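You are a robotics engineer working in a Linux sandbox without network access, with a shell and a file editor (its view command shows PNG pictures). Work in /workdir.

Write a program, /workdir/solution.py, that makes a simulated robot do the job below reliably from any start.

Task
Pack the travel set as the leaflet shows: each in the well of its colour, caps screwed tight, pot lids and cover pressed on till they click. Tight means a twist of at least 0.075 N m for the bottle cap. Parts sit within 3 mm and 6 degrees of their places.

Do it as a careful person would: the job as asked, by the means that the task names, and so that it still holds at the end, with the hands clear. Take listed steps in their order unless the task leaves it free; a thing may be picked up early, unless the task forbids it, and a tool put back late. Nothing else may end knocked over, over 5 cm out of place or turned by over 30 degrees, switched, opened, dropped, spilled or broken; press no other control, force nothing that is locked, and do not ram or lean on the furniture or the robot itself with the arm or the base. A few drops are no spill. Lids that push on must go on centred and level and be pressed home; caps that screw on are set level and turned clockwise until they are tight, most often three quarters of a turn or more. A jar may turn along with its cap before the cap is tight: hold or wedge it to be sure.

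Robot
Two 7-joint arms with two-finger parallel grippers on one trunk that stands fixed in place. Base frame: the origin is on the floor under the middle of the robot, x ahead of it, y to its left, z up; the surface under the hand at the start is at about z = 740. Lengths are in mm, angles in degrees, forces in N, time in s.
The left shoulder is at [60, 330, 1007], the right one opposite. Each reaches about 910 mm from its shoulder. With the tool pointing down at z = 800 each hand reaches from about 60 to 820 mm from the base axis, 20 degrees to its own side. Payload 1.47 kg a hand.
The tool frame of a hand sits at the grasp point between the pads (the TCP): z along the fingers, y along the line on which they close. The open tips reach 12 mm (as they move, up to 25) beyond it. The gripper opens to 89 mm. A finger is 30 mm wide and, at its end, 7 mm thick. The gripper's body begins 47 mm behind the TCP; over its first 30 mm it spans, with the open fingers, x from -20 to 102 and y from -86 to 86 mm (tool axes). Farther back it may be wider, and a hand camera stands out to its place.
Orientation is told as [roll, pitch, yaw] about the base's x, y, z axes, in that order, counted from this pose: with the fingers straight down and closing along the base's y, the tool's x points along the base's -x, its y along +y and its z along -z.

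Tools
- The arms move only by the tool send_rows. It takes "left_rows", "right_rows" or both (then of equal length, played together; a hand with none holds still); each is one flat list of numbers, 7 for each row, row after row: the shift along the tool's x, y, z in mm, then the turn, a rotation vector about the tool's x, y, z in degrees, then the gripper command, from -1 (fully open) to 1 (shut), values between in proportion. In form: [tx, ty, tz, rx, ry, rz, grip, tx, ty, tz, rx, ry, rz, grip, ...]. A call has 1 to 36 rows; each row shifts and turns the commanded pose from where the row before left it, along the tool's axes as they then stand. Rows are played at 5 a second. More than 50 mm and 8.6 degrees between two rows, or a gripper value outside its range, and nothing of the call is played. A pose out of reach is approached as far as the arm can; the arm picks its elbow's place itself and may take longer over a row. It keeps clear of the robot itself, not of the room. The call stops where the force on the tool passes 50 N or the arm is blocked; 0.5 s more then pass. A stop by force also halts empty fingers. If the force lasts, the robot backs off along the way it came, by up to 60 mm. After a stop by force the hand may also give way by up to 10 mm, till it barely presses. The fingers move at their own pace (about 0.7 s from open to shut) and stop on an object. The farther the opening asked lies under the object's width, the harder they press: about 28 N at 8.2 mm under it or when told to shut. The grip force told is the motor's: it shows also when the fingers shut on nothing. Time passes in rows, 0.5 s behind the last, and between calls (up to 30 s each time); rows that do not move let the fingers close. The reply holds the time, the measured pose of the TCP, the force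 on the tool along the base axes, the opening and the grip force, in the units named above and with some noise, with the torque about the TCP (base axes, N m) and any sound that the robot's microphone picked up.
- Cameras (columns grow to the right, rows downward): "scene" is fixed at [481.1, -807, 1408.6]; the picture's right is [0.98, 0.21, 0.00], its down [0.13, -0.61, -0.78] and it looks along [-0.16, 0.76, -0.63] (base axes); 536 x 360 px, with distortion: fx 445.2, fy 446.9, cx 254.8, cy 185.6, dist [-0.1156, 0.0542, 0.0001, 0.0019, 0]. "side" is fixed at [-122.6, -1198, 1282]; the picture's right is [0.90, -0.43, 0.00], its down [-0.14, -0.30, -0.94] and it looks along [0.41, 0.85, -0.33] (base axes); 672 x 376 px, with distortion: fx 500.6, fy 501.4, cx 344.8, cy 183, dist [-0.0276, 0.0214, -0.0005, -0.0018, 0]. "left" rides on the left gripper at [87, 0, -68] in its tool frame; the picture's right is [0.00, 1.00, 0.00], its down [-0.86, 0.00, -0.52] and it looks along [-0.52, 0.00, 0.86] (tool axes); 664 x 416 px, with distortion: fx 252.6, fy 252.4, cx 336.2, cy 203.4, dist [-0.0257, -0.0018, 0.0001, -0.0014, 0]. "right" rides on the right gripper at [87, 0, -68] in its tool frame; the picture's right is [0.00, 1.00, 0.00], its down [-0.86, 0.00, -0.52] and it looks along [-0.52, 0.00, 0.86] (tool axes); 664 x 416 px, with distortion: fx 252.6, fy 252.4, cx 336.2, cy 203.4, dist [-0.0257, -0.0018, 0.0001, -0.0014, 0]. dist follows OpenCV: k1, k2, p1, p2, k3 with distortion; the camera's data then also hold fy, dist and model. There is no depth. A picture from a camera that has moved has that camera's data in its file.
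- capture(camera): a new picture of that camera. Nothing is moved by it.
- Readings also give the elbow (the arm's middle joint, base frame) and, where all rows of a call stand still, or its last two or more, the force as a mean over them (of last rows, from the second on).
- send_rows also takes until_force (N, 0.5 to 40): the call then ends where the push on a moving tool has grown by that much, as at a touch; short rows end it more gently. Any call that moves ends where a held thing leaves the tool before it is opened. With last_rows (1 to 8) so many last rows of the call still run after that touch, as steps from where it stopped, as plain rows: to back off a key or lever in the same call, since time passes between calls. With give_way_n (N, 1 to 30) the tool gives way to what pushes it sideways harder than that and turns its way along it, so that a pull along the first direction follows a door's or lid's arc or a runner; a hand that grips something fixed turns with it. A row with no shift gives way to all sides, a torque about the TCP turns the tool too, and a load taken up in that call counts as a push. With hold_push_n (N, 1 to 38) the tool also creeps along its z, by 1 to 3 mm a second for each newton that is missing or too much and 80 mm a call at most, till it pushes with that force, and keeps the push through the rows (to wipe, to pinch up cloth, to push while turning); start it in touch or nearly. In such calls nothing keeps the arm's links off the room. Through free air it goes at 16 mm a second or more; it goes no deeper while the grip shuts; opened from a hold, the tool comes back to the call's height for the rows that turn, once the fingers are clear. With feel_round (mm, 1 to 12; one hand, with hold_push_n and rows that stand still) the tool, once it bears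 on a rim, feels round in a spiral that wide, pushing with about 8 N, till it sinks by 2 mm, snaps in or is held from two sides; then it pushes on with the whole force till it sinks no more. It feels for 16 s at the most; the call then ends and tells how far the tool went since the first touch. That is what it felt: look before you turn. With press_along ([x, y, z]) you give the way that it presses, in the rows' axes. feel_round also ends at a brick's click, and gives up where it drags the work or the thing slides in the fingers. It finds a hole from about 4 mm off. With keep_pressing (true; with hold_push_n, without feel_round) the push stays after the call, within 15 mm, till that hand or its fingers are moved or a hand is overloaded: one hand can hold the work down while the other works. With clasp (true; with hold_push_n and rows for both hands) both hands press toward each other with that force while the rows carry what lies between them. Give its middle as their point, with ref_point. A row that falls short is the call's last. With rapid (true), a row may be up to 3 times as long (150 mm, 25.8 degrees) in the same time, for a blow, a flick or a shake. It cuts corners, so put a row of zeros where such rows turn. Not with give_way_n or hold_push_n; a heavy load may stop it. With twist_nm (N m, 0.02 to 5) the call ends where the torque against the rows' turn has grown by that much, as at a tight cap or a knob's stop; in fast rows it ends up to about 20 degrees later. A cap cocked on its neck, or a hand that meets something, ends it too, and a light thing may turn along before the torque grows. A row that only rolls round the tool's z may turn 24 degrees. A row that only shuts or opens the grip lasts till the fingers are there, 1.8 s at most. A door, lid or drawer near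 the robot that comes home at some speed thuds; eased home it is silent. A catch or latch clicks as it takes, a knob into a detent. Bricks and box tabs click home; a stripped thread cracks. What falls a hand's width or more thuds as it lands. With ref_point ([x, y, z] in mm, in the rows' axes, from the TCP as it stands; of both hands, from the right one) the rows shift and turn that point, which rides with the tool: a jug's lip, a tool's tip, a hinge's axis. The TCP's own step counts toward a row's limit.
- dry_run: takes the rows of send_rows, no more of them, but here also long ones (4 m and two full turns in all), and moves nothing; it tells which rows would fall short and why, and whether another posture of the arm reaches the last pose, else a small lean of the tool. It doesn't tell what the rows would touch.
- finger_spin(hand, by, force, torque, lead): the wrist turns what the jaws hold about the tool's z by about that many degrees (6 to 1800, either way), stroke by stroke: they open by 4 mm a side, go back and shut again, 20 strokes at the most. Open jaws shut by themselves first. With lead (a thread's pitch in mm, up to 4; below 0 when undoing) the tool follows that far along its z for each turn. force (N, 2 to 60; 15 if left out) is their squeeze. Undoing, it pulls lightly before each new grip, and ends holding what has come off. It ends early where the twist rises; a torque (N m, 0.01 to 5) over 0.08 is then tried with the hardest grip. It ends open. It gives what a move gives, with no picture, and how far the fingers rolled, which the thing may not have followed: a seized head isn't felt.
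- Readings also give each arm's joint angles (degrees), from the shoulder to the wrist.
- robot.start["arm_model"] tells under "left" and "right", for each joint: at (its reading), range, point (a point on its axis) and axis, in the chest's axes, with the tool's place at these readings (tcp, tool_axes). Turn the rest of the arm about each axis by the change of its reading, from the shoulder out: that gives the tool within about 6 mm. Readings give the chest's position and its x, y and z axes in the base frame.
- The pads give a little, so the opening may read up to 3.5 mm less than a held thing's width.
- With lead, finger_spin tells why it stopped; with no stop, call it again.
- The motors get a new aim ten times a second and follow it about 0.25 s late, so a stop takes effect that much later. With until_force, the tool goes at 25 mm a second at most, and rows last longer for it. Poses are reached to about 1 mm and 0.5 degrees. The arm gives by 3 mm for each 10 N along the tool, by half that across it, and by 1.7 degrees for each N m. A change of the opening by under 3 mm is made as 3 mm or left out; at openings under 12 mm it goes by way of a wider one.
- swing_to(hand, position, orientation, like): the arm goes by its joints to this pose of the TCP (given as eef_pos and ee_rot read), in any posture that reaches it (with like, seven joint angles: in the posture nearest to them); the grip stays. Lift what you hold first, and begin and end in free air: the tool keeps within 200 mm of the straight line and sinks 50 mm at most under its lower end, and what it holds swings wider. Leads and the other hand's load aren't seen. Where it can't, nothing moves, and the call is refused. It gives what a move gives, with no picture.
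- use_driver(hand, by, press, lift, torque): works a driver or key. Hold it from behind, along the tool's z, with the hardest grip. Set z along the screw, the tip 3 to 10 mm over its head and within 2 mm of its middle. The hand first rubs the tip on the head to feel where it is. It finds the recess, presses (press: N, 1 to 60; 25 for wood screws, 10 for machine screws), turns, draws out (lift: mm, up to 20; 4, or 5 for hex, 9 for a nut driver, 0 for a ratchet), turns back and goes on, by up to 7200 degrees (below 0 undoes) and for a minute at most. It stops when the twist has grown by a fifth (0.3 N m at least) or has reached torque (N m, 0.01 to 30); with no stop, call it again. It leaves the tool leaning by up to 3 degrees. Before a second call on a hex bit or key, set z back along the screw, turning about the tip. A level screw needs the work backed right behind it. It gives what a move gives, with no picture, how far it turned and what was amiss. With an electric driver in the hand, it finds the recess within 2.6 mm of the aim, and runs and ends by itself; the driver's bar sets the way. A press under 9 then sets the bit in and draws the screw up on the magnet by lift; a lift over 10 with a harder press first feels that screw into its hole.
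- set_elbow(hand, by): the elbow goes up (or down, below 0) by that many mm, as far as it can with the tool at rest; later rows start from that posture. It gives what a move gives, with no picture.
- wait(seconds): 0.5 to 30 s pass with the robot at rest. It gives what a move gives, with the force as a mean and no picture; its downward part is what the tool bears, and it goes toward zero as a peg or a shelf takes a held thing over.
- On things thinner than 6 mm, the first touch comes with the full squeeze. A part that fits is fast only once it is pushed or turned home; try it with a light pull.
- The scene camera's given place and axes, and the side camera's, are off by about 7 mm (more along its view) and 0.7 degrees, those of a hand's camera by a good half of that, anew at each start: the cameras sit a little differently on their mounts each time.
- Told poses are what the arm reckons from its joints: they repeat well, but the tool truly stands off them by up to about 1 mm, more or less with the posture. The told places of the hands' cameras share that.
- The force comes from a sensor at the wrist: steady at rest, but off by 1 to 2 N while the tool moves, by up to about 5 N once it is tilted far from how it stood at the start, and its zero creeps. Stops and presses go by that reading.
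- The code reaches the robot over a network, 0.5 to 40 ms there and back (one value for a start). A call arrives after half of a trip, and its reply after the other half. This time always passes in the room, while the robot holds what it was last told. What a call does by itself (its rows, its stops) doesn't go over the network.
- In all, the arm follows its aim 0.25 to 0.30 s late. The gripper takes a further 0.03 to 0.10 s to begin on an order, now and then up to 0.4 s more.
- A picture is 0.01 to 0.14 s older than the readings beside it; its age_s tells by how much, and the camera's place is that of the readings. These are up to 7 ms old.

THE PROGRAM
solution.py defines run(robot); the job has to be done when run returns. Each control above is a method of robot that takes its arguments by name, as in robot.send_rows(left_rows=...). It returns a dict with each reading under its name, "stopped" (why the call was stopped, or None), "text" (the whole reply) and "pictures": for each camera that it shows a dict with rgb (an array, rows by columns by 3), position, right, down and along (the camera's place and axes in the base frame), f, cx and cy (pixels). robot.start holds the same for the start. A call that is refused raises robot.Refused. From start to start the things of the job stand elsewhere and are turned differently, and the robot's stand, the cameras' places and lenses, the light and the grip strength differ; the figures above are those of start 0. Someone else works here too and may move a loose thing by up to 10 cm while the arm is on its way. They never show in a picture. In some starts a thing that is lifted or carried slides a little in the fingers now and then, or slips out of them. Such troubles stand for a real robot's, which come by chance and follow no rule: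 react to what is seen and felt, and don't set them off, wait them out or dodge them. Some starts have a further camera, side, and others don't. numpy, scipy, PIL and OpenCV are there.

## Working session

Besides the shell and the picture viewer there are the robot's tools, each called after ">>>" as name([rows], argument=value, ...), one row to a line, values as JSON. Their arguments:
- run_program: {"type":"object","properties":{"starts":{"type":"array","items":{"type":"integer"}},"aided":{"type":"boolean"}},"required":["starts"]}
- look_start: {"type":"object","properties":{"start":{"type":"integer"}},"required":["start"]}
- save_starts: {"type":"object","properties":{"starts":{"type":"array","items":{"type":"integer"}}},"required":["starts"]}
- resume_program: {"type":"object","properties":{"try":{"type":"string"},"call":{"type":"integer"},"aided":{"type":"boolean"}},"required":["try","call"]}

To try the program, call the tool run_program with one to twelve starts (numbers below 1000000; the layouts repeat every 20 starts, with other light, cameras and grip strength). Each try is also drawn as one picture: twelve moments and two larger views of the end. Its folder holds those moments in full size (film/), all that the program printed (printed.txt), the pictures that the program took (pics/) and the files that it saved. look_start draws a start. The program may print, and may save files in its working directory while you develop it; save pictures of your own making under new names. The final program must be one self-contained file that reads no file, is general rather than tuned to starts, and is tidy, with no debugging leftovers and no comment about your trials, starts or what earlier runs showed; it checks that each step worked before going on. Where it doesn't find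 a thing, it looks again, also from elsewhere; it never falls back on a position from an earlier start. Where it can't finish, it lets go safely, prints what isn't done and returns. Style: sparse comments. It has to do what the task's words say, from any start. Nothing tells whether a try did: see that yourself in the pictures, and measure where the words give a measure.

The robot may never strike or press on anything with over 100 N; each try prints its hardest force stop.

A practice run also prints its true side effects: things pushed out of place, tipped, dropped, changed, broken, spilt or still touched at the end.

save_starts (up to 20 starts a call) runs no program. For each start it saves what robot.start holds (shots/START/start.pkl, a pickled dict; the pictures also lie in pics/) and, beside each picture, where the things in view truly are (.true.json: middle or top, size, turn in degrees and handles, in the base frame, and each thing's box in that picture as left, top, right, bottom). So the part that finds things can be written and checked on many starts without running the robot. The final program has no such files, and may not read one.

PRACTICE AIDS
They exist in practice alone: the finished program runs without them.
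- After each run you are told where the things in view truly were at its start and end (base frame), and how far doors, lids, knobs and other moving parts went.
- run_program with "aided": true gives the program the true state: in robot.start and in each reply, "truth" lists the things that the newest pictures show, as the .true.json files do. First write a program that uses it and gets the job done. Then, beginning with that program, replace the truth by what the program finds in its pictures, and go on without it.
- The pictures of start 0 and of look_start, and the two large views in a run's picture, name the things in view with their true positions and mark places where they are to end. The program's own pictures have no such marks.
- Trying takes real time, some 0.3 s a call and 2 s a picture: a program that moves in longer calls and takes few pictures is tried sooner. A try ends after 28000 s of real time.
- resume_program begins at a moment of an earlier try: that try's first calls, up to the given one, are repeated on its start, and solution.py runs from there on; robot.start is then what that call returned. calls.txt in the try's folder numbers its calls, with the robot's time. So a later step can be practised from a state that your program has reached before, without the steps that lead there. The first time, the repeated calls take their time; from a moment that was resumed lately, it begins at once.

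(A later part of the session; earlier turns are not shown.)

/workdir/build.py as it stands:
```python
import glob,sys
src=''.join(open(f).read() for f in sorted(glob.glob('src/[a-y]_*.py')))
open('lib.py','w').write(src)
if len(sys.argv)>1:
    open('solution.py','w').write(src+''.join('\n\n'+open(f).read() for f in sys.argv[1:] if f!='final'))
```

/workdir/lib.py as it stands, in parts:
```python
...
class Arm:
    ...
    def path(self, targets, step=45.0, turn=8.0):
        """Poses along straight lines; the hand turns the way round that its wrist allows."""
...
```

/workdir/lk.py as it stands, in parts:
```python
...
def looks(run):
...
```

```bash
cd /workdir && cat src/c_arm.py
```

```text
# ---- arms

CLEAR = FLOOR + 100
BODY = np.vstack([box((-37, 105), (-55, 55), (-47,)), box((-62,), (-20, 20), (-72,))])
PITCHES = (-35, 55)  # how far a hand near the table may lean, with its camera down and up


class Trouble(Exception):
    """A step didn't work; it may be tried again after a new look."""


class Arm:
    def __init__(self, robot, side):
        self.robot, self.side = robot, side
        self.sign = 1 if side == "left" else -1
        self.shoulder = np.array([60.0, 330.0 * self.sign])
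        self.camera = Camera()
        self.opening = WIDEST
        self.part = None
        self.in_hand = self.seen_in_hand = self.held_width = None
        self.sounds = []
        self.read(robot.start)
        self.aim = self.at

    def read(self, reply):
        self.at = pose(reply[self.side + "_eef_pos"])
        self.at[:3, :3] = Rotation.from_euler("xyz", reply[self.side + "_ee_rot"], degrees=True).as_matrix()
        self.at = self.at @ FLIP
        self.width = reply[self.side + "_grip_width"]
        self.force = np.array(reply[self.side + "_contact_force"])
        self.moment = np.array(reply[self.side + "_moment"])
        self.wrist = reply[self.side + "_joint angles"][6]
        self.sounds += [line for line in reply.get("text", "").splitlines() if line.startswith("heard")]

    def clicked(self):
        return any("snap" in sound or "click" in sound for sound in self.sounds)

    def neutral(self, T):
        """The yaw at which the wrist is in the middle of its range."""
        d = T[:2, 3] - self.shoulder
        return np.degrees(np.arctan2(d[1], d[0])) + 180 * self.sign

    def wrist_at(self, T):
        return wrap(yaw_of(T @ FLIP) - self.neutral(T))

    def path(self, targets, step=45.0, turn=8.0):
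        """Poses along straight lines; the hand turns the way round that its wrist allows."""
        poses, A = [], self.aim
        now = self.neutral(A) + self.sign * self.wrist
        yaw = now + wrap(yaw_of(A @ FLIP) - now)
        for B in targets:
            by = self.neutral(B) + self.wrist_at(B) - yaw
            if abs(wrap(by)) < 20:
                by = wrap(by)
            n = int(max(norm(B[:3, 3] - A[:3, 3]) / step, (abs(by) + between(A[:3, 2], B[:3, 2])) / turn)) + 1
            for s in np.arange(1, n + 1) / n:
                mix = A + (B - A) * s
                poses.append(tool(mix[:3, 3], yaw + by * s, -unit(mix[:3, 2])))
            A, yaw = B, yaw + by
        return poses

    def row(self, shift=(0, 0, 0), turn=(0, 0, 0)):
        return [*shift, *turn, float(np.clip(1 - 2 * self.opening / WIDEST, -1, 1))]

    def rows(self, poses):
        steps = [inv(A) @ B for A, B in zip([self.aim] + poses, poses)]
        return [self.row(D[:3, 3], turn_of(D)) for D in steps]

    def send(self, rows, **options):
        """Plays rows, and tells why they were stopped, if they were."""
        for i in range(0, len(rows), 36):
            reply = self.robot.send_rows(**{self.side + "_rows": np.ravel(rows[i:i + 36]).tolist()}, **options)
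            self.read(reply)
            for row in rows[i:i + 36]:
                self.aim = self.aim @ pose(row[:3], row[3:6])
            if reply["stopped"]:
                self.aim = self.at
            if self.part and (self.width < self.held_width - 5 or "left the tool" in (reply["stopped"] or "")):
                part, self.part = self.part, None
                part.T = None
                raise Trouble(f"the {part} slipped out of the fingers")
            if reply["stopped"]:
                return reply["stopped"]
        return None

    def reaches(self, targets):
        rows = self.rows(self.path(targets, 150, 30))
        reply = self.robot.dry_run(**{self.side + "_rows": np.ravel(rows[:36]).tolist()})
        return "fall short" not in reply["text"]

    def error(self, T):
        return norm(T[:3, 3] - self.at[:3, 3]), norm(turn_of(inv(self.at) @ T))

    def move(self, *targets, step=45.0, within=2.0):
        """Goes through free air."""
        for _ in range(3):
            stopped = self.send(self.rows(self.path(targets, step)) + [self.row()])
            targets = targets[-1:]
            shift, turn = self.error(targets[0])
            if shift > 2 or turn > 1:
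                self.aim = self.at
            if shift < within and turn < 0.6 * within:
                return
            if stopped and norm(self.force) > 5:
                raise Trouble(f"the {self.side} arm was stopped on its way")
        if shift > within + 2 or turn > within + 1:
            raise Trouble(f"the {self.side} arm can't reach its place")

    def feel(self, T, free, beyond=0.0, step=2.5, way=None):
        """Comes down on T along the fingers, slowly over the last free mm, and goes on till it touches.

        The joints have some play, so the aim is corrected on the way. Tells how much of the way was left.
        """
        way, bias = T[:3, 2] if way is None else way, np.zeros(3)
        for height in (free + 10, free + 6, free + 3, free):
            rows = self.rows(self.path([shifted(T, bias - way * height)], 25))
            self.send(rows + [self.row()], **({"until_force": 7} if len(rows) > 1 else {}))
            off = (self.at - T)[:3, 3]
            aside = off - way * (off @ way)
            if norm(aside) > 4 or off @ way < -height - 4:
                raise Trouble(f"the {self.side} arm was stopped on its way")
            if norm(aside) > 0.3:
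                bias -= 0.6 * aside
        self.send(self.rows(self.path([shifted(T, bias + way * beyond)], step)), until_force=3.5)
        return (T - self.at)[:3, 3] @ way

    def grip(self, opening):
        self.opening = min(opening, WIDEST)
        self.send([self.row()])

    def take(self, part, width):
        self.grip(0)
        if abs(self.width - width + 1) > 4:
            raise Trouble(f"the fingers missed the {part}")
        self.part, self.held_width, part.arm = part, self.width, self
        self.in_hand = inv(self.at) @ part.T
        self.in_hand[1, 3] -= part.shape.middle(self.in_hand)[1]

    def release(self, margin=5):
        if self.part:
            self.part.T = self.at @ self.in_hand
        self.part = None
        self.grip(self.width + 2 * margin)

    def relax(self):
        """Takes the push off the tool."""
        for _ in range(5):
            if self.force[2] < 1.5:
                break
            self.send([self.row((0, 0, -0.4 * self.force[2] - 0.3)), self.row(), self.row()])
        self.aim = self.at

    def over(self, T):
        """The pose over T at which the hand and its load are above everything on the table."""
        lowest = apply(T, np.vstack([*hand_pieces(self.width), BODY]))[:, 2].min()
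        if self.part:
            lowest = min(lowest, self.part.shape.lowest(T @ self.in_hand))
        return shifted(T, (0, 0, max(CLEAR - lowest, 0)))

    def route(self, T):
        return [self.over(self.aim), self.over(T)]

    def travel(self, T, within=2.0):
        self.move(*self.route(T), within=within)

    def rise(self):
        self.move(self.over(self.aim), step=25, within=5)

    def park(self):
        rest = tool((310, 480 * self.sign, 1020), 200 * self.sign)
        if self.error(rest)[0] > 20:
            self.travel(rest, 10)

    def view(self, reply):
        return View(reply["pictures"][self.side], self.camera, self.at, self.width)

    def look(self):
        reply = self.robot.capture(camera=self.side)
        return self.view(reply)

    def look_from(self, T):
        """A view from there, in a list; the list is empty where the arm can't go there."""
        if not self.reaches(self.route(T)):
            return []
        self.travel(T, 12)
        return [self.look()]


def hand_gap(hand, opening, points):
    """How far the hand stays from the points."""
    half, tip = opening / 2, tip_length(opening)
    p = apply(inv(hand), points[norm(points - hand[:3, 3], axis=1) < 220])
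    blocks = [(-15, 15, half + 7, tip), (-15, 15, half + 13, tip - 8), (-20, 20, half + 25, tip - 36),
              (-20, 20, half + 43, tip - 52), (-37, 105, 55, -47), (-62, 0, 20, -72)]
    gap = 50.0
    for back, front, side, end in blocks:
        out = np.c_[np.maximum(back - p[:, 0], p[:, 0] - front), abs(p[:, 1]) - side, p[:, 2] - end]
        gap = min(gap, np.min(norm(np.maximum(out, 0), axis=1) + np.minimum(out.max(1), 0), initial=gap))
    return gap


def resting_pitch(in_hand):
    """How the hand must lean to set down what it holds, and how many quarter turns from upright that then is."""
    up = in_hand[:3, 2]
    if abs(up[1]) > 0.7:
        return 0.0, 1
    for quarters in (0, 1, -1, 2):
        pitch = wrap(np.degrees(np.arctan2(up[0], -up[2])) + 90 * quarters)
        if PITCHES[0] - 8 < pitch < PITCHES[1] + 8:
            return np.clip(pitch, *PITCHES), abs(quarters)
```

```bash
cd /workdir && sed -n 1,340p src/d_job.py
```

```text
# ---- the job

@dataclass(eq=False)
class Part:
    shape: Shape
    colour: str = None
    well: int = 0
    base: "Part" = None
    T: np.ndarray = None
    stage: int = 0
    arm: Arm = None

    def __str__(self):
        return f"{self.colour} {self.shape.name}" if self.colour else self.shape.name


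LOOSE, SET, DONE = range(3)

# over the part's underside: where the finger tips hold it; over the case's: where it rests when set down,
# where it ends up, and where it is stopped if it misses
GRIP_HEIGHT = {BOTTLE: 32, POT: 15, CAP: 5, LID: 2.5, COVER: 56}
SET_HEIGHT = {BOTTLE: 6, POT: 6, CAP: 68, LID: 35.2, COVER: 7.6}
HOME_HEIGHT = {BOTTLE: 6, POT: 6, CAP: 62.3, LID: 34, COVER: 6.5}
MISS_HEIGHT = {BOTTLE: 24, POT: 24, CAP: 74, LID: 41, COVER: 24}
SLIDE = {BOTTLE: 3, POT: 2.5, CAP: 1.5, LID: 1.5, COVER: 3}
WIGGLE = {BOTTLE: [1] * 2 + [-1] * 4 + [1] * 2, POT: [6] * 3 + [-6] * 6 + [6] * 3, CAP: [6] * 4,
          LID: [6] * 3 + [-6] * 6 + [6] * 3, COVER: [0.3] * 2 + [-0.3] * 4 + [0.3] * 2}
NUDGES = [(0, 0), (0, 0), (1.5, 1.5), (-1.5, -1.5), (1.5, -1.5), (-1.5, 1.5), (3, 0), (-3, 0), (0, 3), (0, -3)]
TIGHT = 0.11
FALLEN = 33


def alike(A, B, degrees):
    return norm(turn_of(inv(A) @ B)) < degrees and norm((A - B)[:3, 3]) < 60


class Job:
    def __init__(self, robot):
        self.arms = [Arm(robot, "left"), Arm(robot, "right")]
        self.first_views = [arm.view(robot.start) for arm in self.arms if arm.side in robot.start["pictures"]]
        self.case = self.board = None
        self.cover = Part(COVER)
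        self.parts = []

    # what is where

    def seat(self, part, heights):
        return self.case @ pose((part.well * WELL_PITCH, 0, heights[part.shape]))

    def where(self, part):
        if part.stage == LOOSE:
            return part.T
        return self.seat(part, SET_HEIGHT if part.stage == SET else HOME_HEIGHT)

    def things(self, but=(), cover=False):
        parts = [p for p in self.parts + [self.cover] * cover if p not in but and p.T is not None]
        held = {arm.part: arm.at @ arm.in_hand for arm in self.arms if arm.part}
        return [(p.shape, held[p] if p in held else self.where(p)) for p in parts]

    def obstacles(self, part):
        things = self.things([part], cover=True) + [(CASE, self.case)]
        rise = np.arange(0, 270, 8.0)
        leaflet = [[self.board[0, 3] + 165 + z * 0.72, self.board[1, 3] + y, TABLE + z]
                   for z in rise for y in range(-330, 331, 10)]
        return np.vstack([apply(T, shape.skin) for shape, T in things] + [leaflet])

    def ground(self, points):
        def over(shape, T):
            return np.all(abs(apply(inv(T), points)[..., :2]) < shape.pieces[0].max(0)[:2] + 2, -1)

        return np.where(over(CASE, self.case), FLOOR + CASE.height, np.where(over(BOARD, self.board), FLOOR, TABLE))

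    def other(self, arm):
        return self.arms[arm is self.arms[0]]

    def overview(self, yaws=(100, 180, 270), shift=0):
        views = []
        for arm in sorted(self.arms, key=lambda a: a.sign * a.at[1, 3]):
            arm.travel(tool((400 + shift, 190 * arm.sign - 40, 1040), yaws[0] * arm.sign), 12)
        for arm in self.arms:
            for yaw in yaws:
                views += arm.look_from(tool((400 + shift, 190 * arm.sign - 40, 1040), yaw * arm.sign))
        return views

    def close_views(self, arm, middle, slants=((270, 20), (180, 10), (90, 20), (90, -20)), distance=230):
        self.other(arm).park()
        views = []
        for yaw, pitch in slants:
            turn = pose(turn=(0, 0, yaw * arm.sign)) @ pose(turn=(0, pitch, 0)) @ FLIP
            views += arm.look_from(shifted(turn, middle - apply(turn, (87 - 0.33 * distance, 0, 0.94 * distance - 68))))
        return views

    def set_up(self):
        for shift in (0, 80, -60):
            views = self.first_views + self.overview(shift=shift)
            found = find_case(views)
            if found.score > 0.15:
                break
        else:
            raise Trouble("the case wasn't found")
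        self.first_views = []
        for arm in self.arms:
            close = self.close_views(arm, apply(found.T, (0, 0, 24)))
            own = [v for v in views if v.camera is arm.camera] + close
            fitted = calibrate(arm.camera, own, found.T)
            if not fitted.good:
                fitted = calibrate(arm.camera, close, find_case(close).T)
            if not fitted.good:
                raise Trouble("the case couldn't be measured")
            balance(arm.camera, own, fitted.T)
            views += close
        self.case = fitted.T
        self.board = find_board(views).T
        colours = well_colours(views, self.case)
        if len(set(colours)) < 5:
            raise Trouble("the wells' colours couldn't be told")
        for shape, top, wells in ((BOTTLE, CAP, (-2, 0, 2)), (POT, LID, (-1, 1))):
            bases = [Part(shape, colours[i + 2], i) for i in wells]
            self.parts += bases + [Part(top, p.colour, p.well, p) for p in bases]
        self.find_loose(views)

    def find_loose(self, views):
        loose = [part for part in self.parts if part.stage == LOOSE]
        for part in loose:
            if part.T is not None:
                found = fit(part.shape, part.colour, views, part.T, LEVEL, (4, 3, 2), self.things([part]))
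                part.T = found.T if found.score > 0.75 else None
        for part in loose:
            if part.T is None:
                self.search(part, views)
        if self.cover.stage == LOOSE:
            self.search(self.cover, views)

    def search(self, part, views):
        """Looks for a part on the table, then on the case."""
        shape, others = part.shape, self.things([part])
        if shape is COVER:
            found = find_cover(views)
            if found.score > 0.4:
                found.score, found.T = found.score + 0.2, closed_end_up(views, found.T)
        else:
            found = find_part(views, shape, part.colour, others + [(CASE, self.case)], self.board)
        if found.score < 0.8 and self.is_due(part):
            fits = [fit(shape, part.colour, views, self.seat(part, heights), sigmas, (5, 4, 3, 2),
                        others * (shape is not COVER), sunk=22 if heights is SET_HEIGHT and shape.foil else 0)
                    for heights, sigmas in ((SET_HEIGHT, SEATED), (SET_HEIGHT, FREE), (MISS_HEIGHT, FREE))]
            if fits[0].good and (shape is COVER or stands(shape, part.colour, views, fits[0].T)):
                part.stage = DONE if shape.foil else SET
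                if self.sits(part, views):
                    return
                part.stage = LOOSE
            if shape is not COVER:
                top = FLOOR + CASE.height
                fits += [fallen(shape, part.colour, views, spot, top, others)
                         for spot in part_spots(views, part.colour, shape, others, top)]
            found = max(found, *fits[1:], key=score_of)
        apart = all(norm(s.middle(T) - shape.middle(found.T)) > 12 for s, T in others)
        part.T = found.T if found.good and (apart or shape is COVER) else None

    def is_due(self, part):
        return part is next((p for p in self.parts + [self.cover] if p.stage != DONE), None)

    def survey(self, attempt=0):
        views = self.overview(((100, 180, 270), (290, 210, 130, 50))[attempt % 2], (0, 70, -70)[attempt % 3])
        self.measure_case(views)
        self.find_loose(views)

    def packed(self):
        """What stands in each filled well, as one shape, with its colour and its pose in the case."""
        stacks = {}
        for part in self.parts:
            if part.stage != LOOSE:
                base = inv(self.case) @ self.where(part.base or part)
                height = self.where(part)[2, 3] - (self.case @ base)[2, 3]
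                shape = stacked(part.base.shape, part.shape, height) if part.base else part.shape
                stacks[part.well] = (shape, part.colour, base)
        return list(stacks.values())

    def measure_case(self, views, search=True):
        others = self.things([p for p in self.parts if p.stage != LOOSE])
        fits = [fit(CASE, None, views, self.case, [5, 5, 0.03, 0.01, 0.01, 3], reaches, others, riders=self.packed())
                for reaches in ((2.5, 2, 1.5), (8, 5, 3, 1.5))]
        found = max(fits, key=score_of)
        if not found.good and search:
            found = find_case(views)
            flipped = found.T @ pose(turn=(0, 0, 180))
            known, self.case = self.case, min((found.T, flipped), key=lambda T: between(T[:3, 0], self.case[:3, 0]))
            if self.measure_case(views, False):
                return True
            self.case = known
            return False
        if found.good:
            self.case = raised(found.T, FLOOR)
        return found.good

    def see_case(self, arm, hand_of):
        """Takes the hand over the case, following the case if that was moved. Gives the view from there."""
        self.other(arm).park()
        for _ in range(4):
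            arm.travel(hand_of())
            view = arm.look()
            if self.measure_case([view], False):
                return view
            high = shifted(arm.at, (0, 0, 120))
            views = arm.look_from(high) + arm.look_from(tool(high[:3, 3], arm.neutral(high)))
            if not self.measure_case(views):
                self.measure_case(self.overview())
                self.other(arm).park()
        raise Trouble("the case was lost from view")

    # taking

    @staticmethod
    def top_grips(part):
        """Poses of the hand on an upright part, each with the width that it grips and a cost."""
        shape, T = part.shape, part.T
        for turn in range(0, 360, {BOTTLE: 90, COVER: 180}.get(shape, 15)):
            width = 30 if shape is BOTTLE and turn % 180 else shape.width
            grip = (-32 if shape is COVER else 0, 0, GRIP_HEIGHT[shape] + tip_length(width))
            yield standing(T[:3, 3], yaw_of(T) + turn, T[:3, 2]) @ pose(grip) @ FLIP, width, 0

    def slanted_grips(self, part):
        """The same for a fallen part: a hand that leans one way can set it down leaning the other way."""
        shape, T = part.shape, part.T
        level = T[:3, 1] if shape is BOTTLE else unit(np.cross(T[:3, 2], UP) + T[:3, 1] / 1000)
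        for turn in range(0, 360, 90 if shape is BOTTLE else 30):
            side = apply(pose(turn=T[:3, 2] * turn), level)
            width = 30 if shape is BOTTLE and turn % 180 else shape.width
            if abs(side[2]) < 0.3:
                for pitch in (PITCHES[0], -15, 0, 25, 40, PITCHES[1]):
                    frame = frame_of(shape.middle(T), side, unit(side * side[2] - UP)) @ pose(turn=(0, pitch, 0))
                    tip, hold = self.best_tip(part, frame, width)
                    hand = frame @ pose(tip - (0, 0, tip_length(width)))
                    if hold > 4 and apply(hand, BODY)[:, 2].min() > FLOOR + 2:
                        yield hand, width, 40 * resting_pitch(inv(hand) @ T)[1] + abs(pitch) / 10 - hold / 2

    def best_tip(self, part, frame, width):
        """Where the pads cover most of a part's side without meeting the ground, now or when it is set down."""
        held = inv(frame) @ part.T
        body = part.shape.pieces[0]
        line = apply(held, box((0,), (0,), np.arange(0.5, body[:, 2].max())))
        down = pose(turn=(0, resting_pitch(held)[0], 0))[2, :3]
        tips = box(np.arange(-8, 9, 2), (0,), np.arange(-12, 11))
        corners = tips[:, None] + box((-15, 15), (-width / 2 - 12, width / 2 + 12), (0,))
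        world = apply(frame, corners)
        clear = (world[..., 2] - self.ground(world)).min(1) > 1.5
        clear &= (corners @ down).max(1) < (apply(held, body) @ down).max() + 1.5
        under = line - tips[:, None]
        covered = np.sum((abs(under[..., 0]) < 14) & (under[..., 2] < -0.5) & (under[..., 2] > -32), 1)
        hold = (np.minimum(covered, 14) + covered / 20 - abs(tips[:, 0]) / 10) * clear
        return tips[np.argmax(hold)], hold.max()

    def grasps(self, part):
        """Ways to take a part, the best first: the arm, its pose, the part's width and the opening."""
        obstacles, options = self.obstacles(part), []
        for hand, width, extra in self.top_grips(part) if leaning(part.T) < FALLEN else self.slanted_grips(part):
            for margin in (7, 4):
                half = width / 2
                tips = apply(hand, box((-15, 0, 15), (-half - margin - 7, -half, half, half + margin + 7),
                                       (tip_length(width),)))
                lift = max(np.max(self.ground(tips) + 1.5 - tips[:, 2]), 0)
                lifted = hand @ pose((0, 0, -lift))
                gap = hand_gap(lifted, width + 2 * margin, obstacles)
                for arm in self.arms:
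                    wrist, far = abs(arm.wrist_at(hand)), norm(hand[:2, 3] - arm.shoulder)
                    cost = (extra + 2 * lift - min(gap, 8) - margin / 2 + wrist / 60 + max(wrist - 130, 0) / 3
                            + far / 100 + max(250 - far, 0) / 3)
                    if gap > 0.5 and wrist < 165 and lift < 0.6 * part.shape.height:
                        options.append((cost, arm, lifted, width, width + 2 * margin))
        return [option[1:] for option in sorted(options, key=lambda option: option[0])]

    def choose(self, options):
        """The first option whose arm can reach its pose."""
        refused = {arm: [] for arm in self.arms}
        for option in options:
            arm, hand = option[:2]
            if len(refused[arm]) < 12 and not any(alike(T, hand, 25) for T in refused[arm]):
                self.other(arm).park()
                if arm.reaches(arm.route(self.above(hand)) + [hand]):
                    return option
                refused[arm].append(hand)
        raise Trouble("no hand can get there")

    @staticmethod
    def above(hand):
        return hand @ pose((0, 0, -45))

    def recheck(self, part, view, refine=False):
        """Makes sure in a close view that a loose part is still in its place."""
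        found = fit(part.shape, part.colour, [view], part.T, LEVEL, (5, 3, 2, 1.5), self.things([part]))
        if found.score < 0.55 or found.count < 20 or norm((found.T - part.T)[:3, 3]) > 4:
            raise Trouble(f"the {part} isn't where it was")
        if refine or norm((found.T - part.T)[:3, 3]) > 2.5:
            part.T = found.T

    def pick(self, part):
        arm, hand, width, opening = self.choose(self.grasps(part))
        upright = leaning(part.T) < FALLEN
        arm.opening = WIDEST
        arm.travel(self.above(hand))
        self.recheck(part, arm.look(), upright and part.shape is not COVER)
        options = [o for o in self.grasps(part) if o[0] is arm and alike(o[1], hand, 14)]
        if not options:
            raise Trouble(f"there is no room round the {part}")
        _, hand, width, arm.opening = options[0]
        if arm.feel(hand, part.shape.height - GRIP_HEIGHT[part.shape] + 4 if upright else 25) > 2.5:
            raise Trouble(f"the fingers met something at the {part}")
        arm.take(part, width)
        self.level_in_hand(arm)
        if upright:
            self.learn_hold(arm)
        arm.move(shifted(arm.aim, (0, 0, 20)), step=10)

    @staticmethod
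    def level_in_hand(arm):
        """The flat pads turn what they hold so that it lies along them."""
        shape, T = arm.part.shape, arm.in_hand
        frame = frame_of(shape.middle(T), (0, 1, 0), unit(T[:3, 2] * [1, 0, 1]))
        quarters = 0 if shape in (POT, CAP, LID) else round(yaw_of(inv(frame) @ T) / 90)
        arm.in_hand = frame @ pose((0, 0, -shape.height / 2), (0, 0, 90 * quarters))

    # setting down

    def learn_hold(self, arm):
        """Measures where the part is between the fingers while it still rests, and notes how it appears there."""
        part, view = arm.part, arm.look()
        found = fit(part.shape, part.colour, [view], arm.at @ arm.in_hand, [3, 0.1, 0.03, 0.03, 0.03, 0.03],
                    (4, 2, 1), axes=arm.at)
        if found.good and part.shape is not COVER:
            arm.in_hand = inv(arm.at) @ found.T
        arm.seen_in_hand = self.in_fingers(arm, view)

    @staticmethod
    def in_fingers(arm, view):
        """Fits the held part across the line of sight; along that line one view tells too little."""
        part, T = arm.part, arm.at @ arm.in_hand
        ray = unit(part.shape.middle(T) - view.eye)
        axes = frame_of((0, 0, 0), arm.at[:3, 1], ray)
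```

```bash
cd /workdir && sed -n 340,670p src/d_job.py
```

```text
        axes = frame_of((0, 0, 0), arm.at[:3, 1], ray)
        tilt = 3 if part.shape is BOTTLE else 0.03
        found = fit(part.shape, part.colour, [view], T, [5, 0.1, 0.03, 0.03, tilt, 0.03], (6, 3, 2, 1), axes=axes)
        found.T = inv(arm.at) @ found.T
        return found

    def check_hold(self, arm, view):
        before, now = arm.seen_in_hand, self.in_fingers(arm, view)
        corners = np.vstack(arm.part.shape.pieces)
        slid = norm(apply(now.T, corners) - apply(before.T, corners), axis=1).max()
        if slid > SLIDE[arm.part.shape] or now.score < 0.35 * before.score:
            raise Trouble(f"the {arm.part} slid in the fingers")

    def hand_for(self, arm, seat):
        hands = [seat @ pose(turn=(0, 0, turn)) @ inv(arm.in_hand) for turn in (0, 180)]
        return min(hands, key=lambda T: abs(arm.wrist_at(T)))

    def base_offset(self, part, view):
        """How far the bottle or pot stands from the middle of its well."""
        if not part.base:
            return np.zeros(3)
        home = self.where(part.base)
        found = fit(part.base.shape, part.colour, [view], home, [3, 3, 0.03, 0.03, 0.03, 2], (3, 2, 1.5),
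                    self.things([part.base]), sunk=22)
        return (found.T - home)[:3, 3] * [1, 1, 0] * found.good

    def put_in(self, part):
        arm, shape = part.arm, part.shape
        depth = (80 if shape is COVER else MISS_HEIGHT[shape]) - SET_HEIGHT[shape]
        for nudge in NUDGES:
            view = self.see_case(arm, lambda: self.hand_for(arm, self.seat(part, SET_HEIGHT)))
            self.check_hold(arm, view)
            seat = shifted(self.seat(part, SET_HEIGHT) @ pose((*nudge, 0)), self.base_offset(part, view))
            hand = self.hand_for(arm, seat)
            tips = apply(hand, np.vstack(hand_pieces(arm.width)))[:, 2].min()
            short = max(self.case[2, 3] + 25.2 - tips, -2)
            arm.sounds.clear()
            if arm.feel(hand, depth + 3, -short, 1.2) > depth + 4 or shape is COVER and arm.at[2, 3] > hand[2, 3] + 25:
                raise Trouble(f"something is in the way of the {part}")
            if self.work_in(arm, hand[2, 3] + (2.2 if part.base else 9)) or part.base and self.has_caught(arm):
                arm.release()
                part.stage = DONE if shape in (BOTTLE, POT) else SET
                arm.rise()
                return
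        raise Trouble(f"the {part} doesn't go in")

    @staticmethod
    def work_in(arm, low_enough):
        """Pushes and twists lightly, so that the chamfers lead a part that has met the rim."""
        for turns in ([0] * 6, WIGGLE[arm.part.shape]):
            if arm.at[2, 3] > low_enough:
                arm.send([arm.row(turn=(0, 0, turn)) for turn in turns], hold_push_n=4 if arm.part.shape is COVER else 6)
        went_in = arm.at[2, 3] <= low_enough
        arm.relax()
        return went_in

    def has_caught(self, arm):
        """Whether a cap or lid that seems too high is on all the same: then its base comes up with it."""
        down = arm.aim
        arm.move(shifted(down, (0, 0, 10)), step=5)
        if self.sits(arm.part.base, [arm.look()]):
            return False
        arm.feel(down, 3, 1, 1.2)
        return True

    def sits(self, part, views):
        """Whether the views show the part where its stage says that it is."""
        seat = self.where(part)
        if part.base:
            below = part.base.shape
            return coloured(views, part.colour, apply(self.where(part.base), disc(0.8 * below.foil, below.height))) > 0.8
        others, sunk = ((), 0) if part.shape is COVER else (self.things([part]), 22)
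        found = fit(part.shape, part.colour, views, seat, SEATED, (4, 3, 2), others, sunk=sunk)
        return found.score > 0.5 and found.count > 12 and norm((found.T - seat)[:3, 3]) < 3

    def confirm(self, part):
        views = [part.arm.look()]
        if self.measure_case(views, False) and self.sits(part, views):
            return
        views = self.close_views(part.arm, part.shape.middle(self.where(part)), distance=180)
        if not (self.measure_case(views) and self.sits(part, views)):
            part.stage = LOOSE
            raise Trouble(f"the {part} isn't in its place")

    # closing

    def screw(self, cap):
        arm, turned = cap.arm, 0.0
        view = self.see_case(arm, lambda: self.hand_at(arm, self.seat(cap, SET_HEIGHT), GRIP_HEIGHT[CAP] + 1, 25, 110))
        seat = shifted(self.seat(cap, SET_HEIGHT), self.base_offset(cap, view))
        for stroke in range(8):
            hand = self.hand_at(arm, seat, GRIP_HEIGHT[CAP] + 1 - min(turned / 120, 5.7), 25, 110)
            arm.opening = 35
            if stroke:
                arm.move(hand)
            elif arm.feel(hand, 15) > 2.5:
                raise Trouble(f"the fingers met something at the {cap}")
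            zero = arm.moment[2]
            arm.grip(0)
            if abs(arm.width - 24) > 3.5:
                cap.stage = LOOSE
                raise Trouble(f"the fingers missed the {cap}")
            tight = self.twist(arm, (zero + arm.moment[2]) / 2)
            turned += 110 - arm.wrist_at(arm.at)
            arm.relax()
            arm.grip(35)
            if tight:
                arm.rise()
                cap.stage = DONE
                return
        raise Trouble(f"the {cap} doesn't get tight")

    @staticmethod
    def twist(arm, zero):
        """One stroke of the wrist, pushing down so that the case stays; true once the cap is tight."""
        arm.send([arm.row()] * 2, hold_push_n=8)
        slack = 3
        while (room := arm.wrist_at(arm.at) + 110) > (10 if slack > 2 else -30) and -arm.sign * arm.wrist < 160:
            if slack > 2:
                if not arm.send([arm.row(turn=(0, 0, 10))] * int(room / 10), hold_push_n=8, twist_nm=0.04):
                    break
                slack = 0
            turn = 1.5 if arm.moment[2] - zero > 0.06 else 4
            arm.send([arm.row(turn=(0, 0, turn))] + [arm.row()] * 3, hold_push_n=12)
            twists = [arm.moment[2] - zero]
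            while len(twists) < 3 and np.mean(twists) > TIGHT:
                arm.send([arm.row()] * 2, hold_push_n=12)
                twists.append(arm.moment[2] - zero)
            if np.mean(twists) > TIGHT:
                return True
            slack = slack + 1 if twists[0] < 0.035 else 0
        return False

    @staticmethod
    def hand_at(arm, T, height, opening, wrist):
        place = apply(T, (0, 0, height + tip_length(opening)))
        return tool(place, arm.neutral(pose(place)) + wrist)

    def press(self, part):
        arm, shape = part.arm, part.shape
        arm.opening = 12 if shape is LID else 30
        top = self.seat(part, HOME_HEIGHT) @ pose((0, 0, shape.height + tip_length(arm.opening)))
        hand = min((top @ pose(turn=(0, 0, turn)) @ FLIP for turn in (0, 180)), key=lambda T: abs(arm.wrist_at(T)))
        self.other(arm).park()
        arm.travel(shifted(hand, (0, 0, 30)))
        high = arm.feel(hand, MISS_HEIGHT[shape] - HOME_HEIGHT[shape] + 3, 3, 1.5)
        if high > (11 if shape is COVER else 3.7):
            part.stage = LOOSE
            raise Trouble(f"the {part} sits askew")
        zero = arm.force[2]
        for _ in range(30):
            if arm.clicked() and arm.at[2, 3] - hand[2, 3] < 2 or arm.force[2] - zero > 34:
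                break
            back = inv(arm.at) @ raised(hand, arm.at[2, 3])
            arm.send([arm.row(back[:3, 3] * 0.7 + [0, 0, 2], turn_of(back) * 0.5), arm.row(), arm.row()])
        arm.relax()
        arm.rise()
        if not arm.clicked():
            raise Trouble(f"the {part} doesn't click")
        part.stage = DONE

    # standing things up

    def study(self, part):
        middle = part.shape.middle(part.T)
        arm = min(self.arms, key=lambda a: norm(middle[:2] - a.shoulder))
        arm.opening = WIDEST
        slants = ((270, 0), (180, -8), (180, 48), (90, 0), (20, -10))
        views = self.close_views(arm, middle, slants, 300 if part is self.cover else 220)
        self.measure_case(views, False)
        self.search(part, views)

    def free_spots(self, arm):
        """Poses in which the hand can set its load down on the board, well away from the other things."""
        part, obstacles = arm.part, self.obstacles(arm.part)
        nearest = cKDTree(obstacles[:, :2])
        pitch, quarters = resting_pitch(arm.in_hand)
        spots = apply(self.board, box(np.arange(-130, 131, 10), np.arange(-130, 131, 10), (6,)))
        lane = box(np.arange(-120, 121, 20), (-15, 15), (0,))
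        options = []
        for turn in range(0, 360, 90):
            level = tool((0, 0, 0), yaw_of(self.board) + turn)
            hand = level @ pose(turn=(0, pitch, 0))
            held = hand @ arm.in_hand
            hand = shifted(hand, (*-part.shape.middle(held)[:2], -part.shape.lowest(held)))
            skin = apply(hand @ arm.in_hand, part.shape.skin)[:, :2]
            feet = spots[:, None, :2] + skin[::len(skin) // 150 + 1]
            room = nearest.query(feet)[0].min(1)
            edge = (BOARD.pieces[0].max(0)[:2] - abs((feet - self.board[:2, 3]) @ self.board[:2, :2])).min((1, 2))
            cost = -np.minimum(room, 45) - 3 * np.minimum(edge, 10) + norm(spots[:, :2] - (370, self.board[1, 3]), axis=1) / 20
            if quarters:
                cost -= np.minimum(nearest.query(spots[:, None, :2] + apply(level, lane)[:, :2])[0].min(1), 45) / 2
            for i in np.flatnonzero((room > 10) & (edge > 0)):
                T = shifted(hand, spots[i])
                options.append((cost[i] + abs(arm.wrist_at(T)) / 30 + max(abs(arm.wrist_at(T)) - 130, 0), T))
        for _, T in sorted(options, key=lambda option: option[0])[:600]:
            if hand_gap(T, arm.width + 10, obstacles) > 4:
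                yield arm, T

    def set_aside(self, arm):
        """Sets what the hand holds down on a free spot, as near to upright as the hand can turn it."""
        part, hand = arm.part, self.choose(self.free_spots(arm))[1]
        arm.travel(hand)
        arm.feel(hand, 30, 10, 1.5, -UP)
        arm.relax()
        arm.release()
        arm.rise()
        if leaning(hand @ FLIP) < 30 and leaning(part.T) < FALLEN and part is not self.cover:
            part.T = standing((*part.T[:2, 3], FLOOR), yaw_of(part.T))
            found = fit(part.shape, part.colour, [arm.look()], part.T, LEVEL, (12, 8, 5, 3, 2), self.things([part]))
            if found.good:
                part.T = found.T
                return
        self.study(part)

    def hand_over_cover(self):
        """Turns the cover by a quarter: one hand lifts it by its sides, the other takes it by what is to be up."""
        cover, T = self.cover, self.cover.T
        on_side = leaning(T) < 135
        (width, depth), taken = ((81, 26), (58, 37)) if on_side else ((58, 37), (81, 26))
        obstacles, options = self.obstacles(cover), []
        for arm in self.arms:
            for toward in [T[:3, 2]] if on_side else [T[:3, 1], -T[:3, 1]]:
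                heading = np.degrees(np.arctan2(toward[1], toward[0])) - 90 * arm.sign
                hand = tool(COVER.middle(T) + (0, 0, depth), heading) @ pose((60, 0, 0))
                if hand_gap(hand, min(width + 14, WIDEST), obstacles) > 0:
                    options.append((arm, hand))
        giver, hand = self.choose(sorted(options, key=lambda o: abs(o[0].wrist_at(o[1]))))
        giver.opening = WIDEST
        giver.travel(self.above(hand))
        self.recheck(cover, giver.look())
        giver.opening = min(width + 14, WIDEST)
        if giver.feel(hand, 24) > 4:
            raise Trouble("the fingers met something at the cover")
        giver.take(cover, width)
        giver.move(shifted(giver.aim, (0, 0, 30)), step=10)
        taker, meeting = self.other(giver), np.array([400.0, -20.0, 930.0])
        slant = pose(turn=(-45 * giver.sign, 0, 0))
        offer = shifted(slant @ tool((0, 0, 0), 180), meeting) @ pose((60, 0, -depth))
        fetch = shifted(inv(slant) @ tool((0, 0, 0), 180), meeting) @ pose((0, 0, -taken[1]))
        giver.move(raised(giver.aim, 940), tool(meeting + (60, 0, 10), 180), offer)
        try:
            taker.opening = min(taken[0] + 20, WIDEST)
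            taker.move(tool((400, 260 * taker.sign, 1040), 180), fetch @ pose((0, 0, -90)))
            giver.send([giver.row()])
            cover.T = giver.at @ giver.in_hand
            if taker.feel(fetch, 30) > 6:
                raise Trouble("the fingers met something at the cover")
            taker.take(cover, taken[0])
        finally:
            done = giver if taker.part else taker
            done.release(20)
            done.move(done.aim @ pose((0, 0, -75)), step=15)
            done.move(tool((400, 280 * done.sign, 1020), 180))
            self.other(done).move(tool(meeting + (0, 0, 30), 180))
        if on_side:
            self.level_in_hand(taker)
        self.set_aside(taker)

    def stand_up(self, part):
        if part.T is not None and (part is self.cover or leaning(part.T) >= FALLEN):
            self.study(part)
        for _ in range(5):
            if part.stage != LOOSE:
                return
            if part.T is None:
                raise Trouble(f"the {part} wasn't found")
            flat = leaning(part.T) < 1 and abs(part.T[2, 3] - self.ground(part.T[:3, 3])) < 1
            if flat or leaning(part.T) < FALLEN and not part.base:
                return
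            if part is self.cover:
                self.hand_over_cover()
            else:
                self.pick(part)
                self.set_aside(part.arm)
        raise Trouble(f"the {part} couldn't be stood up")

    # the whole

    def pack(self, part):
        if part.stage == LOOSE:
            self.stand_up(part)
        if part.stage == LOOSE:
            self.pick(part)
            self.put_in(part)
            self.confirm(part)
        if part.stage == SET:
            (self.screw if part.shape is CAP else self.press)(part)
            self.confirm(part)

    def let_go(self):
        for arm in self.arms:
            arm.relax()
            if not arm.part:
                arm.grip(max(arm.opening, arm.width + 10))
            arm.rise()
        for arm in self.arms:
            if arm.part:
                self.set_aside(arm)

    def work(self):
        self.set_up()
        for part in self.parts + [self.cover]:
            for attempt in range(7):
                try:
                    if attempt:
                        self.let_go()
                        part.T = None
                        self.survey(attempt - 1)
                    self.pack(part)
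                    break
                except Trouble as trouble:
                    print(trouble)
            else:
                raise Trouble(f"gave up on the {part}")


def run(robot):
    job = Job(robot)
    try:
        job.work()
    except (Trouble, robot.Refused) as trouble:
        print("Not done:", trouble)
    for arm in job.arms:
        arm.park()
```

```bash
cd /workdir && cat lg.sh lk.py v9.py res.py; ls runs; ./lg.sh 025_start3 "found|TROUBLE|take|feel|PACK|TRUE"; cat runs/025_start8*/printed.txt | tail -30
```

```text
#!/bin/bash
# lg.sh run [pattern]
grep -E "${2:-TROUBLE|END|dry|stop}" runs/$1/log.txt | sed 's/  */ /g; s/\[ /[/g; s/ \]/]/g' | cut -c1-${3:-150}
from off import *
import pickle
def looks(run):
    L=[]
    with open(f'runs/{run}/looks.pkl','rb') as f:
        try:
            while True: L.append(pickle.load(f))
        except EOFError: pass
    fs=sorted([f for f in glob.glob(f'runs/{run}/pics/*_left.png')+glob.glob(f'runs/{run}/pics/*_right.png') if not os.path.basename(f).startswith('000')],key=lambda f:int(os.path.basename(f).split('_')[0]))
    assert len(fs)==len(L),(len(fs),len(L))
    for l,f in zip(L,fs): l['file']=f
    return L
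def view_of(l,L=None):
    c=Camera(); m=[k for k in L if k['side']==l['side']][-1] if L else l
    c.mount,c.white=m['mount'],m['white']; v=View(loadpic(l['file']),c,l['hand'],l['width']); v.l=l; return v
SH={s.name:s for s in (BOTTLE,POT,CAP,LID,COVER)}
from lk import *
import sys
from multiprocessing import Pool
def one(a):
    run,sl=a; L=looks(run); Ls=L[sl]; vs=[view_of(l,L) for l in Ls]; tr=[t for l in Ls for t in l['truth']]; board=L[-1]['board']; case=Ls[-1]['case'] if Ls[-1]['case'] is not None else [l for l in L if l['case'] is not None][0]['case']
    out=[f"{run} {len(vs)}"]
    for col,shs in (('pink',(BOTTLE,CAP)),('blue',(BOTTLE,CAP)),('green',(BOTTLE,CAP)),('yellow',(POT,LID)),('purple',(POT,LID))):
        taken=[(CASE,case)]; o=[]
        for sh in shs:
            t0=time.time(); f=find_part(vs,sh,col,taken,board); taken.append((sh,f.T))
            c=sh.middle(f.T); t=min((t for t in tr if t['name'].endswith(sh.name)),key=lambda t:norm(c-t['centre']))
            u='' if sh.foil else f" u{unevenness(sh,vs,f.T):.2f}/{unevenness(sh,vs,turned_over(sh,f.T)):.2f}"
            o.append(f"{col} {sh.name} e{norm(c-t['centre']):.1f} t{leaning(f.T):.0f}/{t['tilt']} s{f.score:.2f}{u} {time.time()-t0:.0f}s")
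        out.append('   '+' | '.join(o))
    return '\n'.join(out)
if __name__=='__main__':
    with Pool(2) as p:
        for r in p.map(one,[(f'024_start{s}',sl) for s in (7,11,8) for sl in (slice(-14,-8),slice(-8,None))]): print(r)
def restore(robot, run, call):
    looks=[]
    with open(f'/workdir/runs/{run}/looks.pkl','rb') as f:
        try:
            while True: looks.append(_pk.load(f))
        except EOFError: pass
    looks=[l for l in looks if l['call']<=call]
    robot.start.setdefault('pictures',{})
    J=Job(robot); L=looks[-1]; S={s.name:s for s in (BOTTLE,POT,CAP,LID,COVER)}
    J.case,J.board=L['case'],L['board']; J.views=[]; J.first_views=[]
    for n,c,w,T,st in L['parts'][:-1]:
        base=next((p for p in J.parts if p.colour==c),None)
        J.parts.append(Part(S[n],c,w,base,T,st))
    J.cover.T,J.cover.stage=L['parts'][-1][3:]
    for a in J.arms:
        l=[l for l in looks if l['side']==a.side][-1]
        a.camera.mount,a.camera.white=l['mount'],l['white']; a.opening=a.width
        if l is L and L['held']!='None':
            a.part=next(p for p in J.parts+[J.cover] if str(p)==L['held']); a.in_hand=L['in_hand']; a.seen_in_hand=Fit(a.in_hand,.9,50); a.part.arm=a; a.held_width=a.width; a.opening=0
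    return J
def part_named(J,n): return next(p for p in J.parts+[J.cover] if str(p)==n)
002_start0
003_start2
004_start0
005_start0
006_start0
007_start0
008_start0
009_start0
010_start12
011_start0
011_start2
012_start10
012_start13
012_start17
012_start5
012_start8
012_start9
013_start0
014_start0
015_start13
015_start17
015_start2
015_start5
016_start13
017_start13
018_start13
019_start1
019_start17
019_start2
019_start5
020_start5
021_start5
022_start17
023_start11
023_start14
023_start3
023_start4
023_start5
023_start6
023_start7
023_start8
024_start11
024_start7
024_start8
025_start11
025_start3
025_start8
[46 56s] found pink bottle stage 0 [370.1 -93.2 780.] y85.0 t0.0 true [370.0, -93.0, 780.0] t0
[46 56s] found blue bottle stage 0 [382.8 -228.4 774.] y43.6 t0.0 true [383.0, -228.0, 774.0] t0
[46 56s] found green bottle stage 0 [371.9 -6. 780.] y8.6 t0.0 true [372.0, -6.0, 780.0] t0
[46 56s] found pink cap stage 0 [424.8 208.4 748.5] y-16.8 t0.0 true [425.0, 209.0, 748.0] t0
[46 56s] found blue cap stage 0 [289.2 -102.7 754.5] y-14.5 t0.0 true [289.0, -103.0, 754.0] t0
[46 56s] found green cap stage 0 [281.2 -206.7 748.5] y-22.0 t0.0 true [281.0, -206.0, 748.0] t0
[46 56s] found yellow pot stage 0 [373.9 213.7 757.5] y53.0 t0.0 true [374.0, 213.0, 757.0] t0
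[46 56s] found purple pot stage 0 [379.2 -156.4 763.5] y16.1 t0.0 true [379.0, -156.0, 763.0] t0
[46 56s] found yellow lid stage 0 [498.2 157.6 746.] y-27.5 t0.0 true [498.0, 158.0, 746.0] t0
[46 56s] found purple lid stage 0 [298.2 110.6 752.] y-5.4 t0.0 true [297.0, 111.0, 751.0] t15
[46 56s] found cover stage 0 [542.2 -49. 785.5] y-95.2 t0.3 true [542.0, -49.0, 786.0] t0
[46 56s] PACK pink bottle
[54 78s] feel pick right [369.2 -93.1 802.3] left -0.4 off [-0.1 -0.1] [0.2 0.3 0.1]
[55 80s] take pink bottle right w30.0 yaw 175 pitch 0 j7 42.6 [0.2 0. 22.1]
[56 80s] TRUE held pink bottle off [0.7 -0.4 0.] tilt 0 est 0
[59 84s] TROUBLE TEST DROP pink bottle
[68 95s] TRUE new travel bottle [404.0, -52.0, 780.0] tilt 0
[83 110s] found pink bottle stage 0 [404.1 -52.6 780.] y87.4 t0.0 true [404.0, -52.0, 780.0] t0
[83 110s] found cover stage 0 [542.5 -48.7 785.4] y-95.3 t0.1 true [542.0, -49.0, 786.0] t0
[83 110s] PACK pink bottle
[92 128s] feel pick right [403.7 -53.3 800.5] left -1.6 off [-0.2 0.1] [0. 0.3 0.2]
[93 129s] take pink bottle right w38.1 yaw -93 pitch -0 j7 -46.7 [0.2 0. 20.6]
[94 129s] TRUE held pink bottle off [1. -0.7 -0.] tilt 0 est 0
[97 132s] TRUE held pink bottle off [1. 0.5 0.6] tilt 0 est 0
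[102 143s] feel put_in right [463.3 45.4 806.6] left 0.0 off [0.6 0.2] [0.3 0.5 0.5]
[105 145s] PACK blue bottle
[113 156s] feel pick right [382. -227.8 795.1] left -1.0 off [-0.2 -0.7] [0.1 0.7 0.4]
[114 157s] take blue bottle right w38.1 yaw -137 pitch -0 j7 -24.9 [0.3 0. 21.2]
[115 157s] TRUE held blue bottle off [1.1 0.1 -0.] tilt 0 est 0
[118 161s] TROUBLE TEST DROP blue bottle
[127 171s] TRUE new travel bottle [421.0, -235.0, 759.0] tilt 90
[142 186s] found blue bottle stage 0 None 
[142 186s] found cover stage 0 [542.3 -48.7 785.6] y-95.3 t0.1 true [542.0, -49.0, 786.0] t0
[142 186s] PACK blue bottle
[142 186s] TROUBLE the blue bottle wasn't found
[172 224s] found blue bottle stage 0 None 
[172 224s] found cover stage 0 [541.9 -48.7 785.7] y-95.3 t0.2 true [542.0, -49.0, 786.0] t0
[172 224s] PACK blue bottle
[172 224s] TROUBLE the blue bottle wasn't found
[196 262s] found blue bottle stage 0 [421.2 -236.2 759.] y-133.6 t90.0 true [421.0, -235.0, 759.0] t90
[196 262s] found cover stage 0 [542.2 -48.5 786.1] y-95.3 t0.1 true [542.0, -49.0, 786.0] t0
[196 262s] PACK blue bottle
[210 283s] found blue bottle stage 0 None 
[210 283s] TROUBLE the blue bottle wasn't found
[241 327s] found blue bottle stage 0 [418.8 -234.3 759.] y-133.9 t90.0 true [421.0, -235.0, 759.0] t90
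[241 327s] found cover stage 0 [542.1 -48.5 785.5] y-95.3 t0.3 true [542.0, -49.0, 786.0] t0
[241 327s] PACK blue bottle
[255 363s] found blue bottle stage 0 None 
[255 363s] TROUBLE the blue bottle wasn't found
[279 395s] found blue bottle stage 0 [420.3 -235.8 759.] y-133.7 t90.0 true [421.0, -235.0, 759.0] t90
[279 395s] found cover stage 0 [541.9 -48.9 785.7] y-95.2 t0.1 true [542.0, -49.0, 786.0] t0
[279 395s] PACK blue bottle
[293 416s] found blue bottle stage 0 None 
[293 416s] TROUBLE the blue bottle wasn't found
[324 458s] found blue bottle stage 0 [421.4 -236.6 759.] y-133.7 t90.0 true [421.0, -235.0, 759.0] t90
[324 458s] found cover stage 0 [543.1 -48.6 785.1] y-95.1 t0.1 true [542.0, -49.0, 786.0] t0
[324 458s] PACK blue bottle
[338 490s] found blue bottle stage 0 None 
[338 490s] TROUBLE the blue bottle wasn't found
[338 490s] TROUBLE gave up on the blue bottle
TEST DROP pink bottle
TEST DROP blue bottle
TEST DROP green bottle
Not done: row 5 steps farther than a row can; nothing moved
```

```bash
cd /workdir && cat off.py mont.py && cat > v12.py <<'EOF'
from lk import *
L=looks('025_start3')
for i,l in enumerate(L): 
    if l['call']>115 and l['call']<260: print(i,l['call'],l['side'],l['who'],l['hand'][:3,3].round(),os.path.basename(l['file']))
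EOF
python build.py; python v12.py
```

```text
import glob,json,time,os,re
from lib import *
from load import loadpic
from mont import mont
from truth import truth
_c=np.eye(4); _c[:3,3]=[87,0,-68]; _r=np.array([0,1,0.]); _a=unit(np.array([-.515,0,.857])); _c[:3,:3]=np.stack([_r,np.cross(_a,_r),_a],1)
def mkview(f,cams,opening=88.8):
    p=loadpic(f); side='left' if 'left' in os.path.basename(f) else 'right'
    T=np.eye(4); T[:3]=np.stack([p['right'],p['down'],p['along'],p['position']],1)
    v=View(p,cams[side],T@inv(_c),opening); v.name=os.path.basename(f)[:-4]; v.side=side; return v
def views(run,cams): return [mkview(f,cams) for f in sorted(glob.glob(f'runs/{run}/pics/*_left.png')+glob.glob(f'runs/{run}/pics/*_right.png'))]
def draw(v,items,sc=1,gain=1.3,free=False):
    im=np.clip(v.raw[:,:,::-1]*gain,0,255).astype(np.uint8)
    if free: im[v.free==0]=im[v.free==0]//2+np.uint8([60,0,0])
    im=cv2.resize(im,None,fx=sc,fy=sc,interpolation=cv2.INTER_CUBIC)
    for sh,T in items:
        if sh is CASE: P=[apply(T,CASE_POINTS)]
        else: P=[v.outline(apply(T,p))[0] for p in sh.pieces]+([apply(T,ring(sh.foil,sh.height,24))] if sh.foil else [])
        for u in v.project(np.vstack(P)):
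            if abs(u).max()<3000: cv2.circle(im,tuple(((u+.5)*sc-.5).round().astype(int)),0 if sc<2 else 1,(0,0,255),-1)
    return im
def desc(sh,T):
    return f"{apply(T,(0,0,sh.height/2)).round(1)} yaw {yaw_of(T):.1f} tilt {between(T[:3,2],UP):.1f}"
import cv2,sys,glob,numpy as np
def mont(fs,out='pics/a.png',cols=2,sc=1,crop=None,gain=1):
    ims=[cv2.imread(f) if isinstance(f,str) else f for f in fs]
    if crop: ims=[i[crop[1]:crop[3],crop[0]:crop[2]] for i in ims]
    ims=[cv2.resize(i,None,fx=sc,fy=sc,interpolation=cv2.INTER_CUBIC if sc>1 else cv2.INTER_AREA) for i in ims]
    h=max(i.shape[0] for i in ims); w=max(i.shape[1] for i in ims)
    ims=[np.pad(i,((0,h-i.shape[0]),(0,w-i.shape[1]),(0,0))) for i in ims]
    while len(ims)%cols: ims.append(ims[0]*0)
    cv2.imwrite(out,np.clip(np.vstack([np.hstack(ims[i:i+cols]) for i in range(0,len(ims),cols)])*float(gain),0,255).astype(np.uint8))
28 127 left look_from [ 400.  150. 1041.] 150_left.png
29 130 left look_from [ 400.  150. 1041.] 153_left.png
30 133 left look_from [ 400.  150. 1040.] 156_left.png
31 136 right look_from [ 400. -231. 1040.] 160_right.png
32 139 right look_from [ 401. -231. 1040.] 163_right.png
33 142 right look_from [ 400. -230. 1040.] 166_right.png
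34 151 left look_from [ 469.  150. 1041.] 176_left.png
35 154 left look_from [ 469.  150. 1041.] 179_left.png
36 157 left look_from [ 469.  150. 1040.] 183_left.png
37 160 left look_from [ 470.  150. 1041.] 186_left.png
38 163 right look_from [ 470. -230. 1040.] 189_right.png
39 166 right look_from [ 470. -230. 1040.] 192_right.png
40 169 right look_from [ 470. -230. 1040.] 195_right.png
41 172 right look_from [ 470. -230. 1041.] 199_right.png
42 181 left look_from [ 330.  150. 1040.] 209_left.png
43 184 left look_from [ 330.  150. 1040.] 212_left.png
44 187 left look_from [ 330.  149. 1040.] 216_left.png
45 190 right look_from [ 330. -229. 1040.] 219_right.png
46 193 right look_from [ 330. -229. 1040.] 222_right.png
47 196 right look_from [ 330. -230. 1040.] 225_right.png
48 200 right look_from [ 421. -221.  898.] 230_right.png
49 203 right look_from [ 426. -236.  899.] 233_right.png
50 207 right look_from [ 421. -250.  898.] 237_right.png
51 210 right look_from [ 412. -233.  898.] 240_right.png
52 220 left look_from [ 401.  150. 1039.] 252_left.png
53 223 left look_from [ 401.  150. 1039.] 255_left.png
54 226 left look_from [ 402.  150. 1039.] 258_left.png
55 229 left look_from [ 401.  150. 1039.] 261_left.png
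56 232 right look_from [ 401. -230. 1041.] 264_right.png
57 235 right look_from [ 401. -230. 1041.] 267_right.png
58 238 right look_from [ 401. -230. 1040.] 271_right.png
59 241 right look_from [ 401. -230. 1040.] 274_right.png
60 245 right look_from [ 419. -220.  897.] 279_right.png
61 248 right look_from [ 424. -234.  898.] 282_right.png
62 252 right look_from [ 419. -248.  898.] 286_right.png
63 255 right look_from [ 409. -230.  898.] 289_right.png
```

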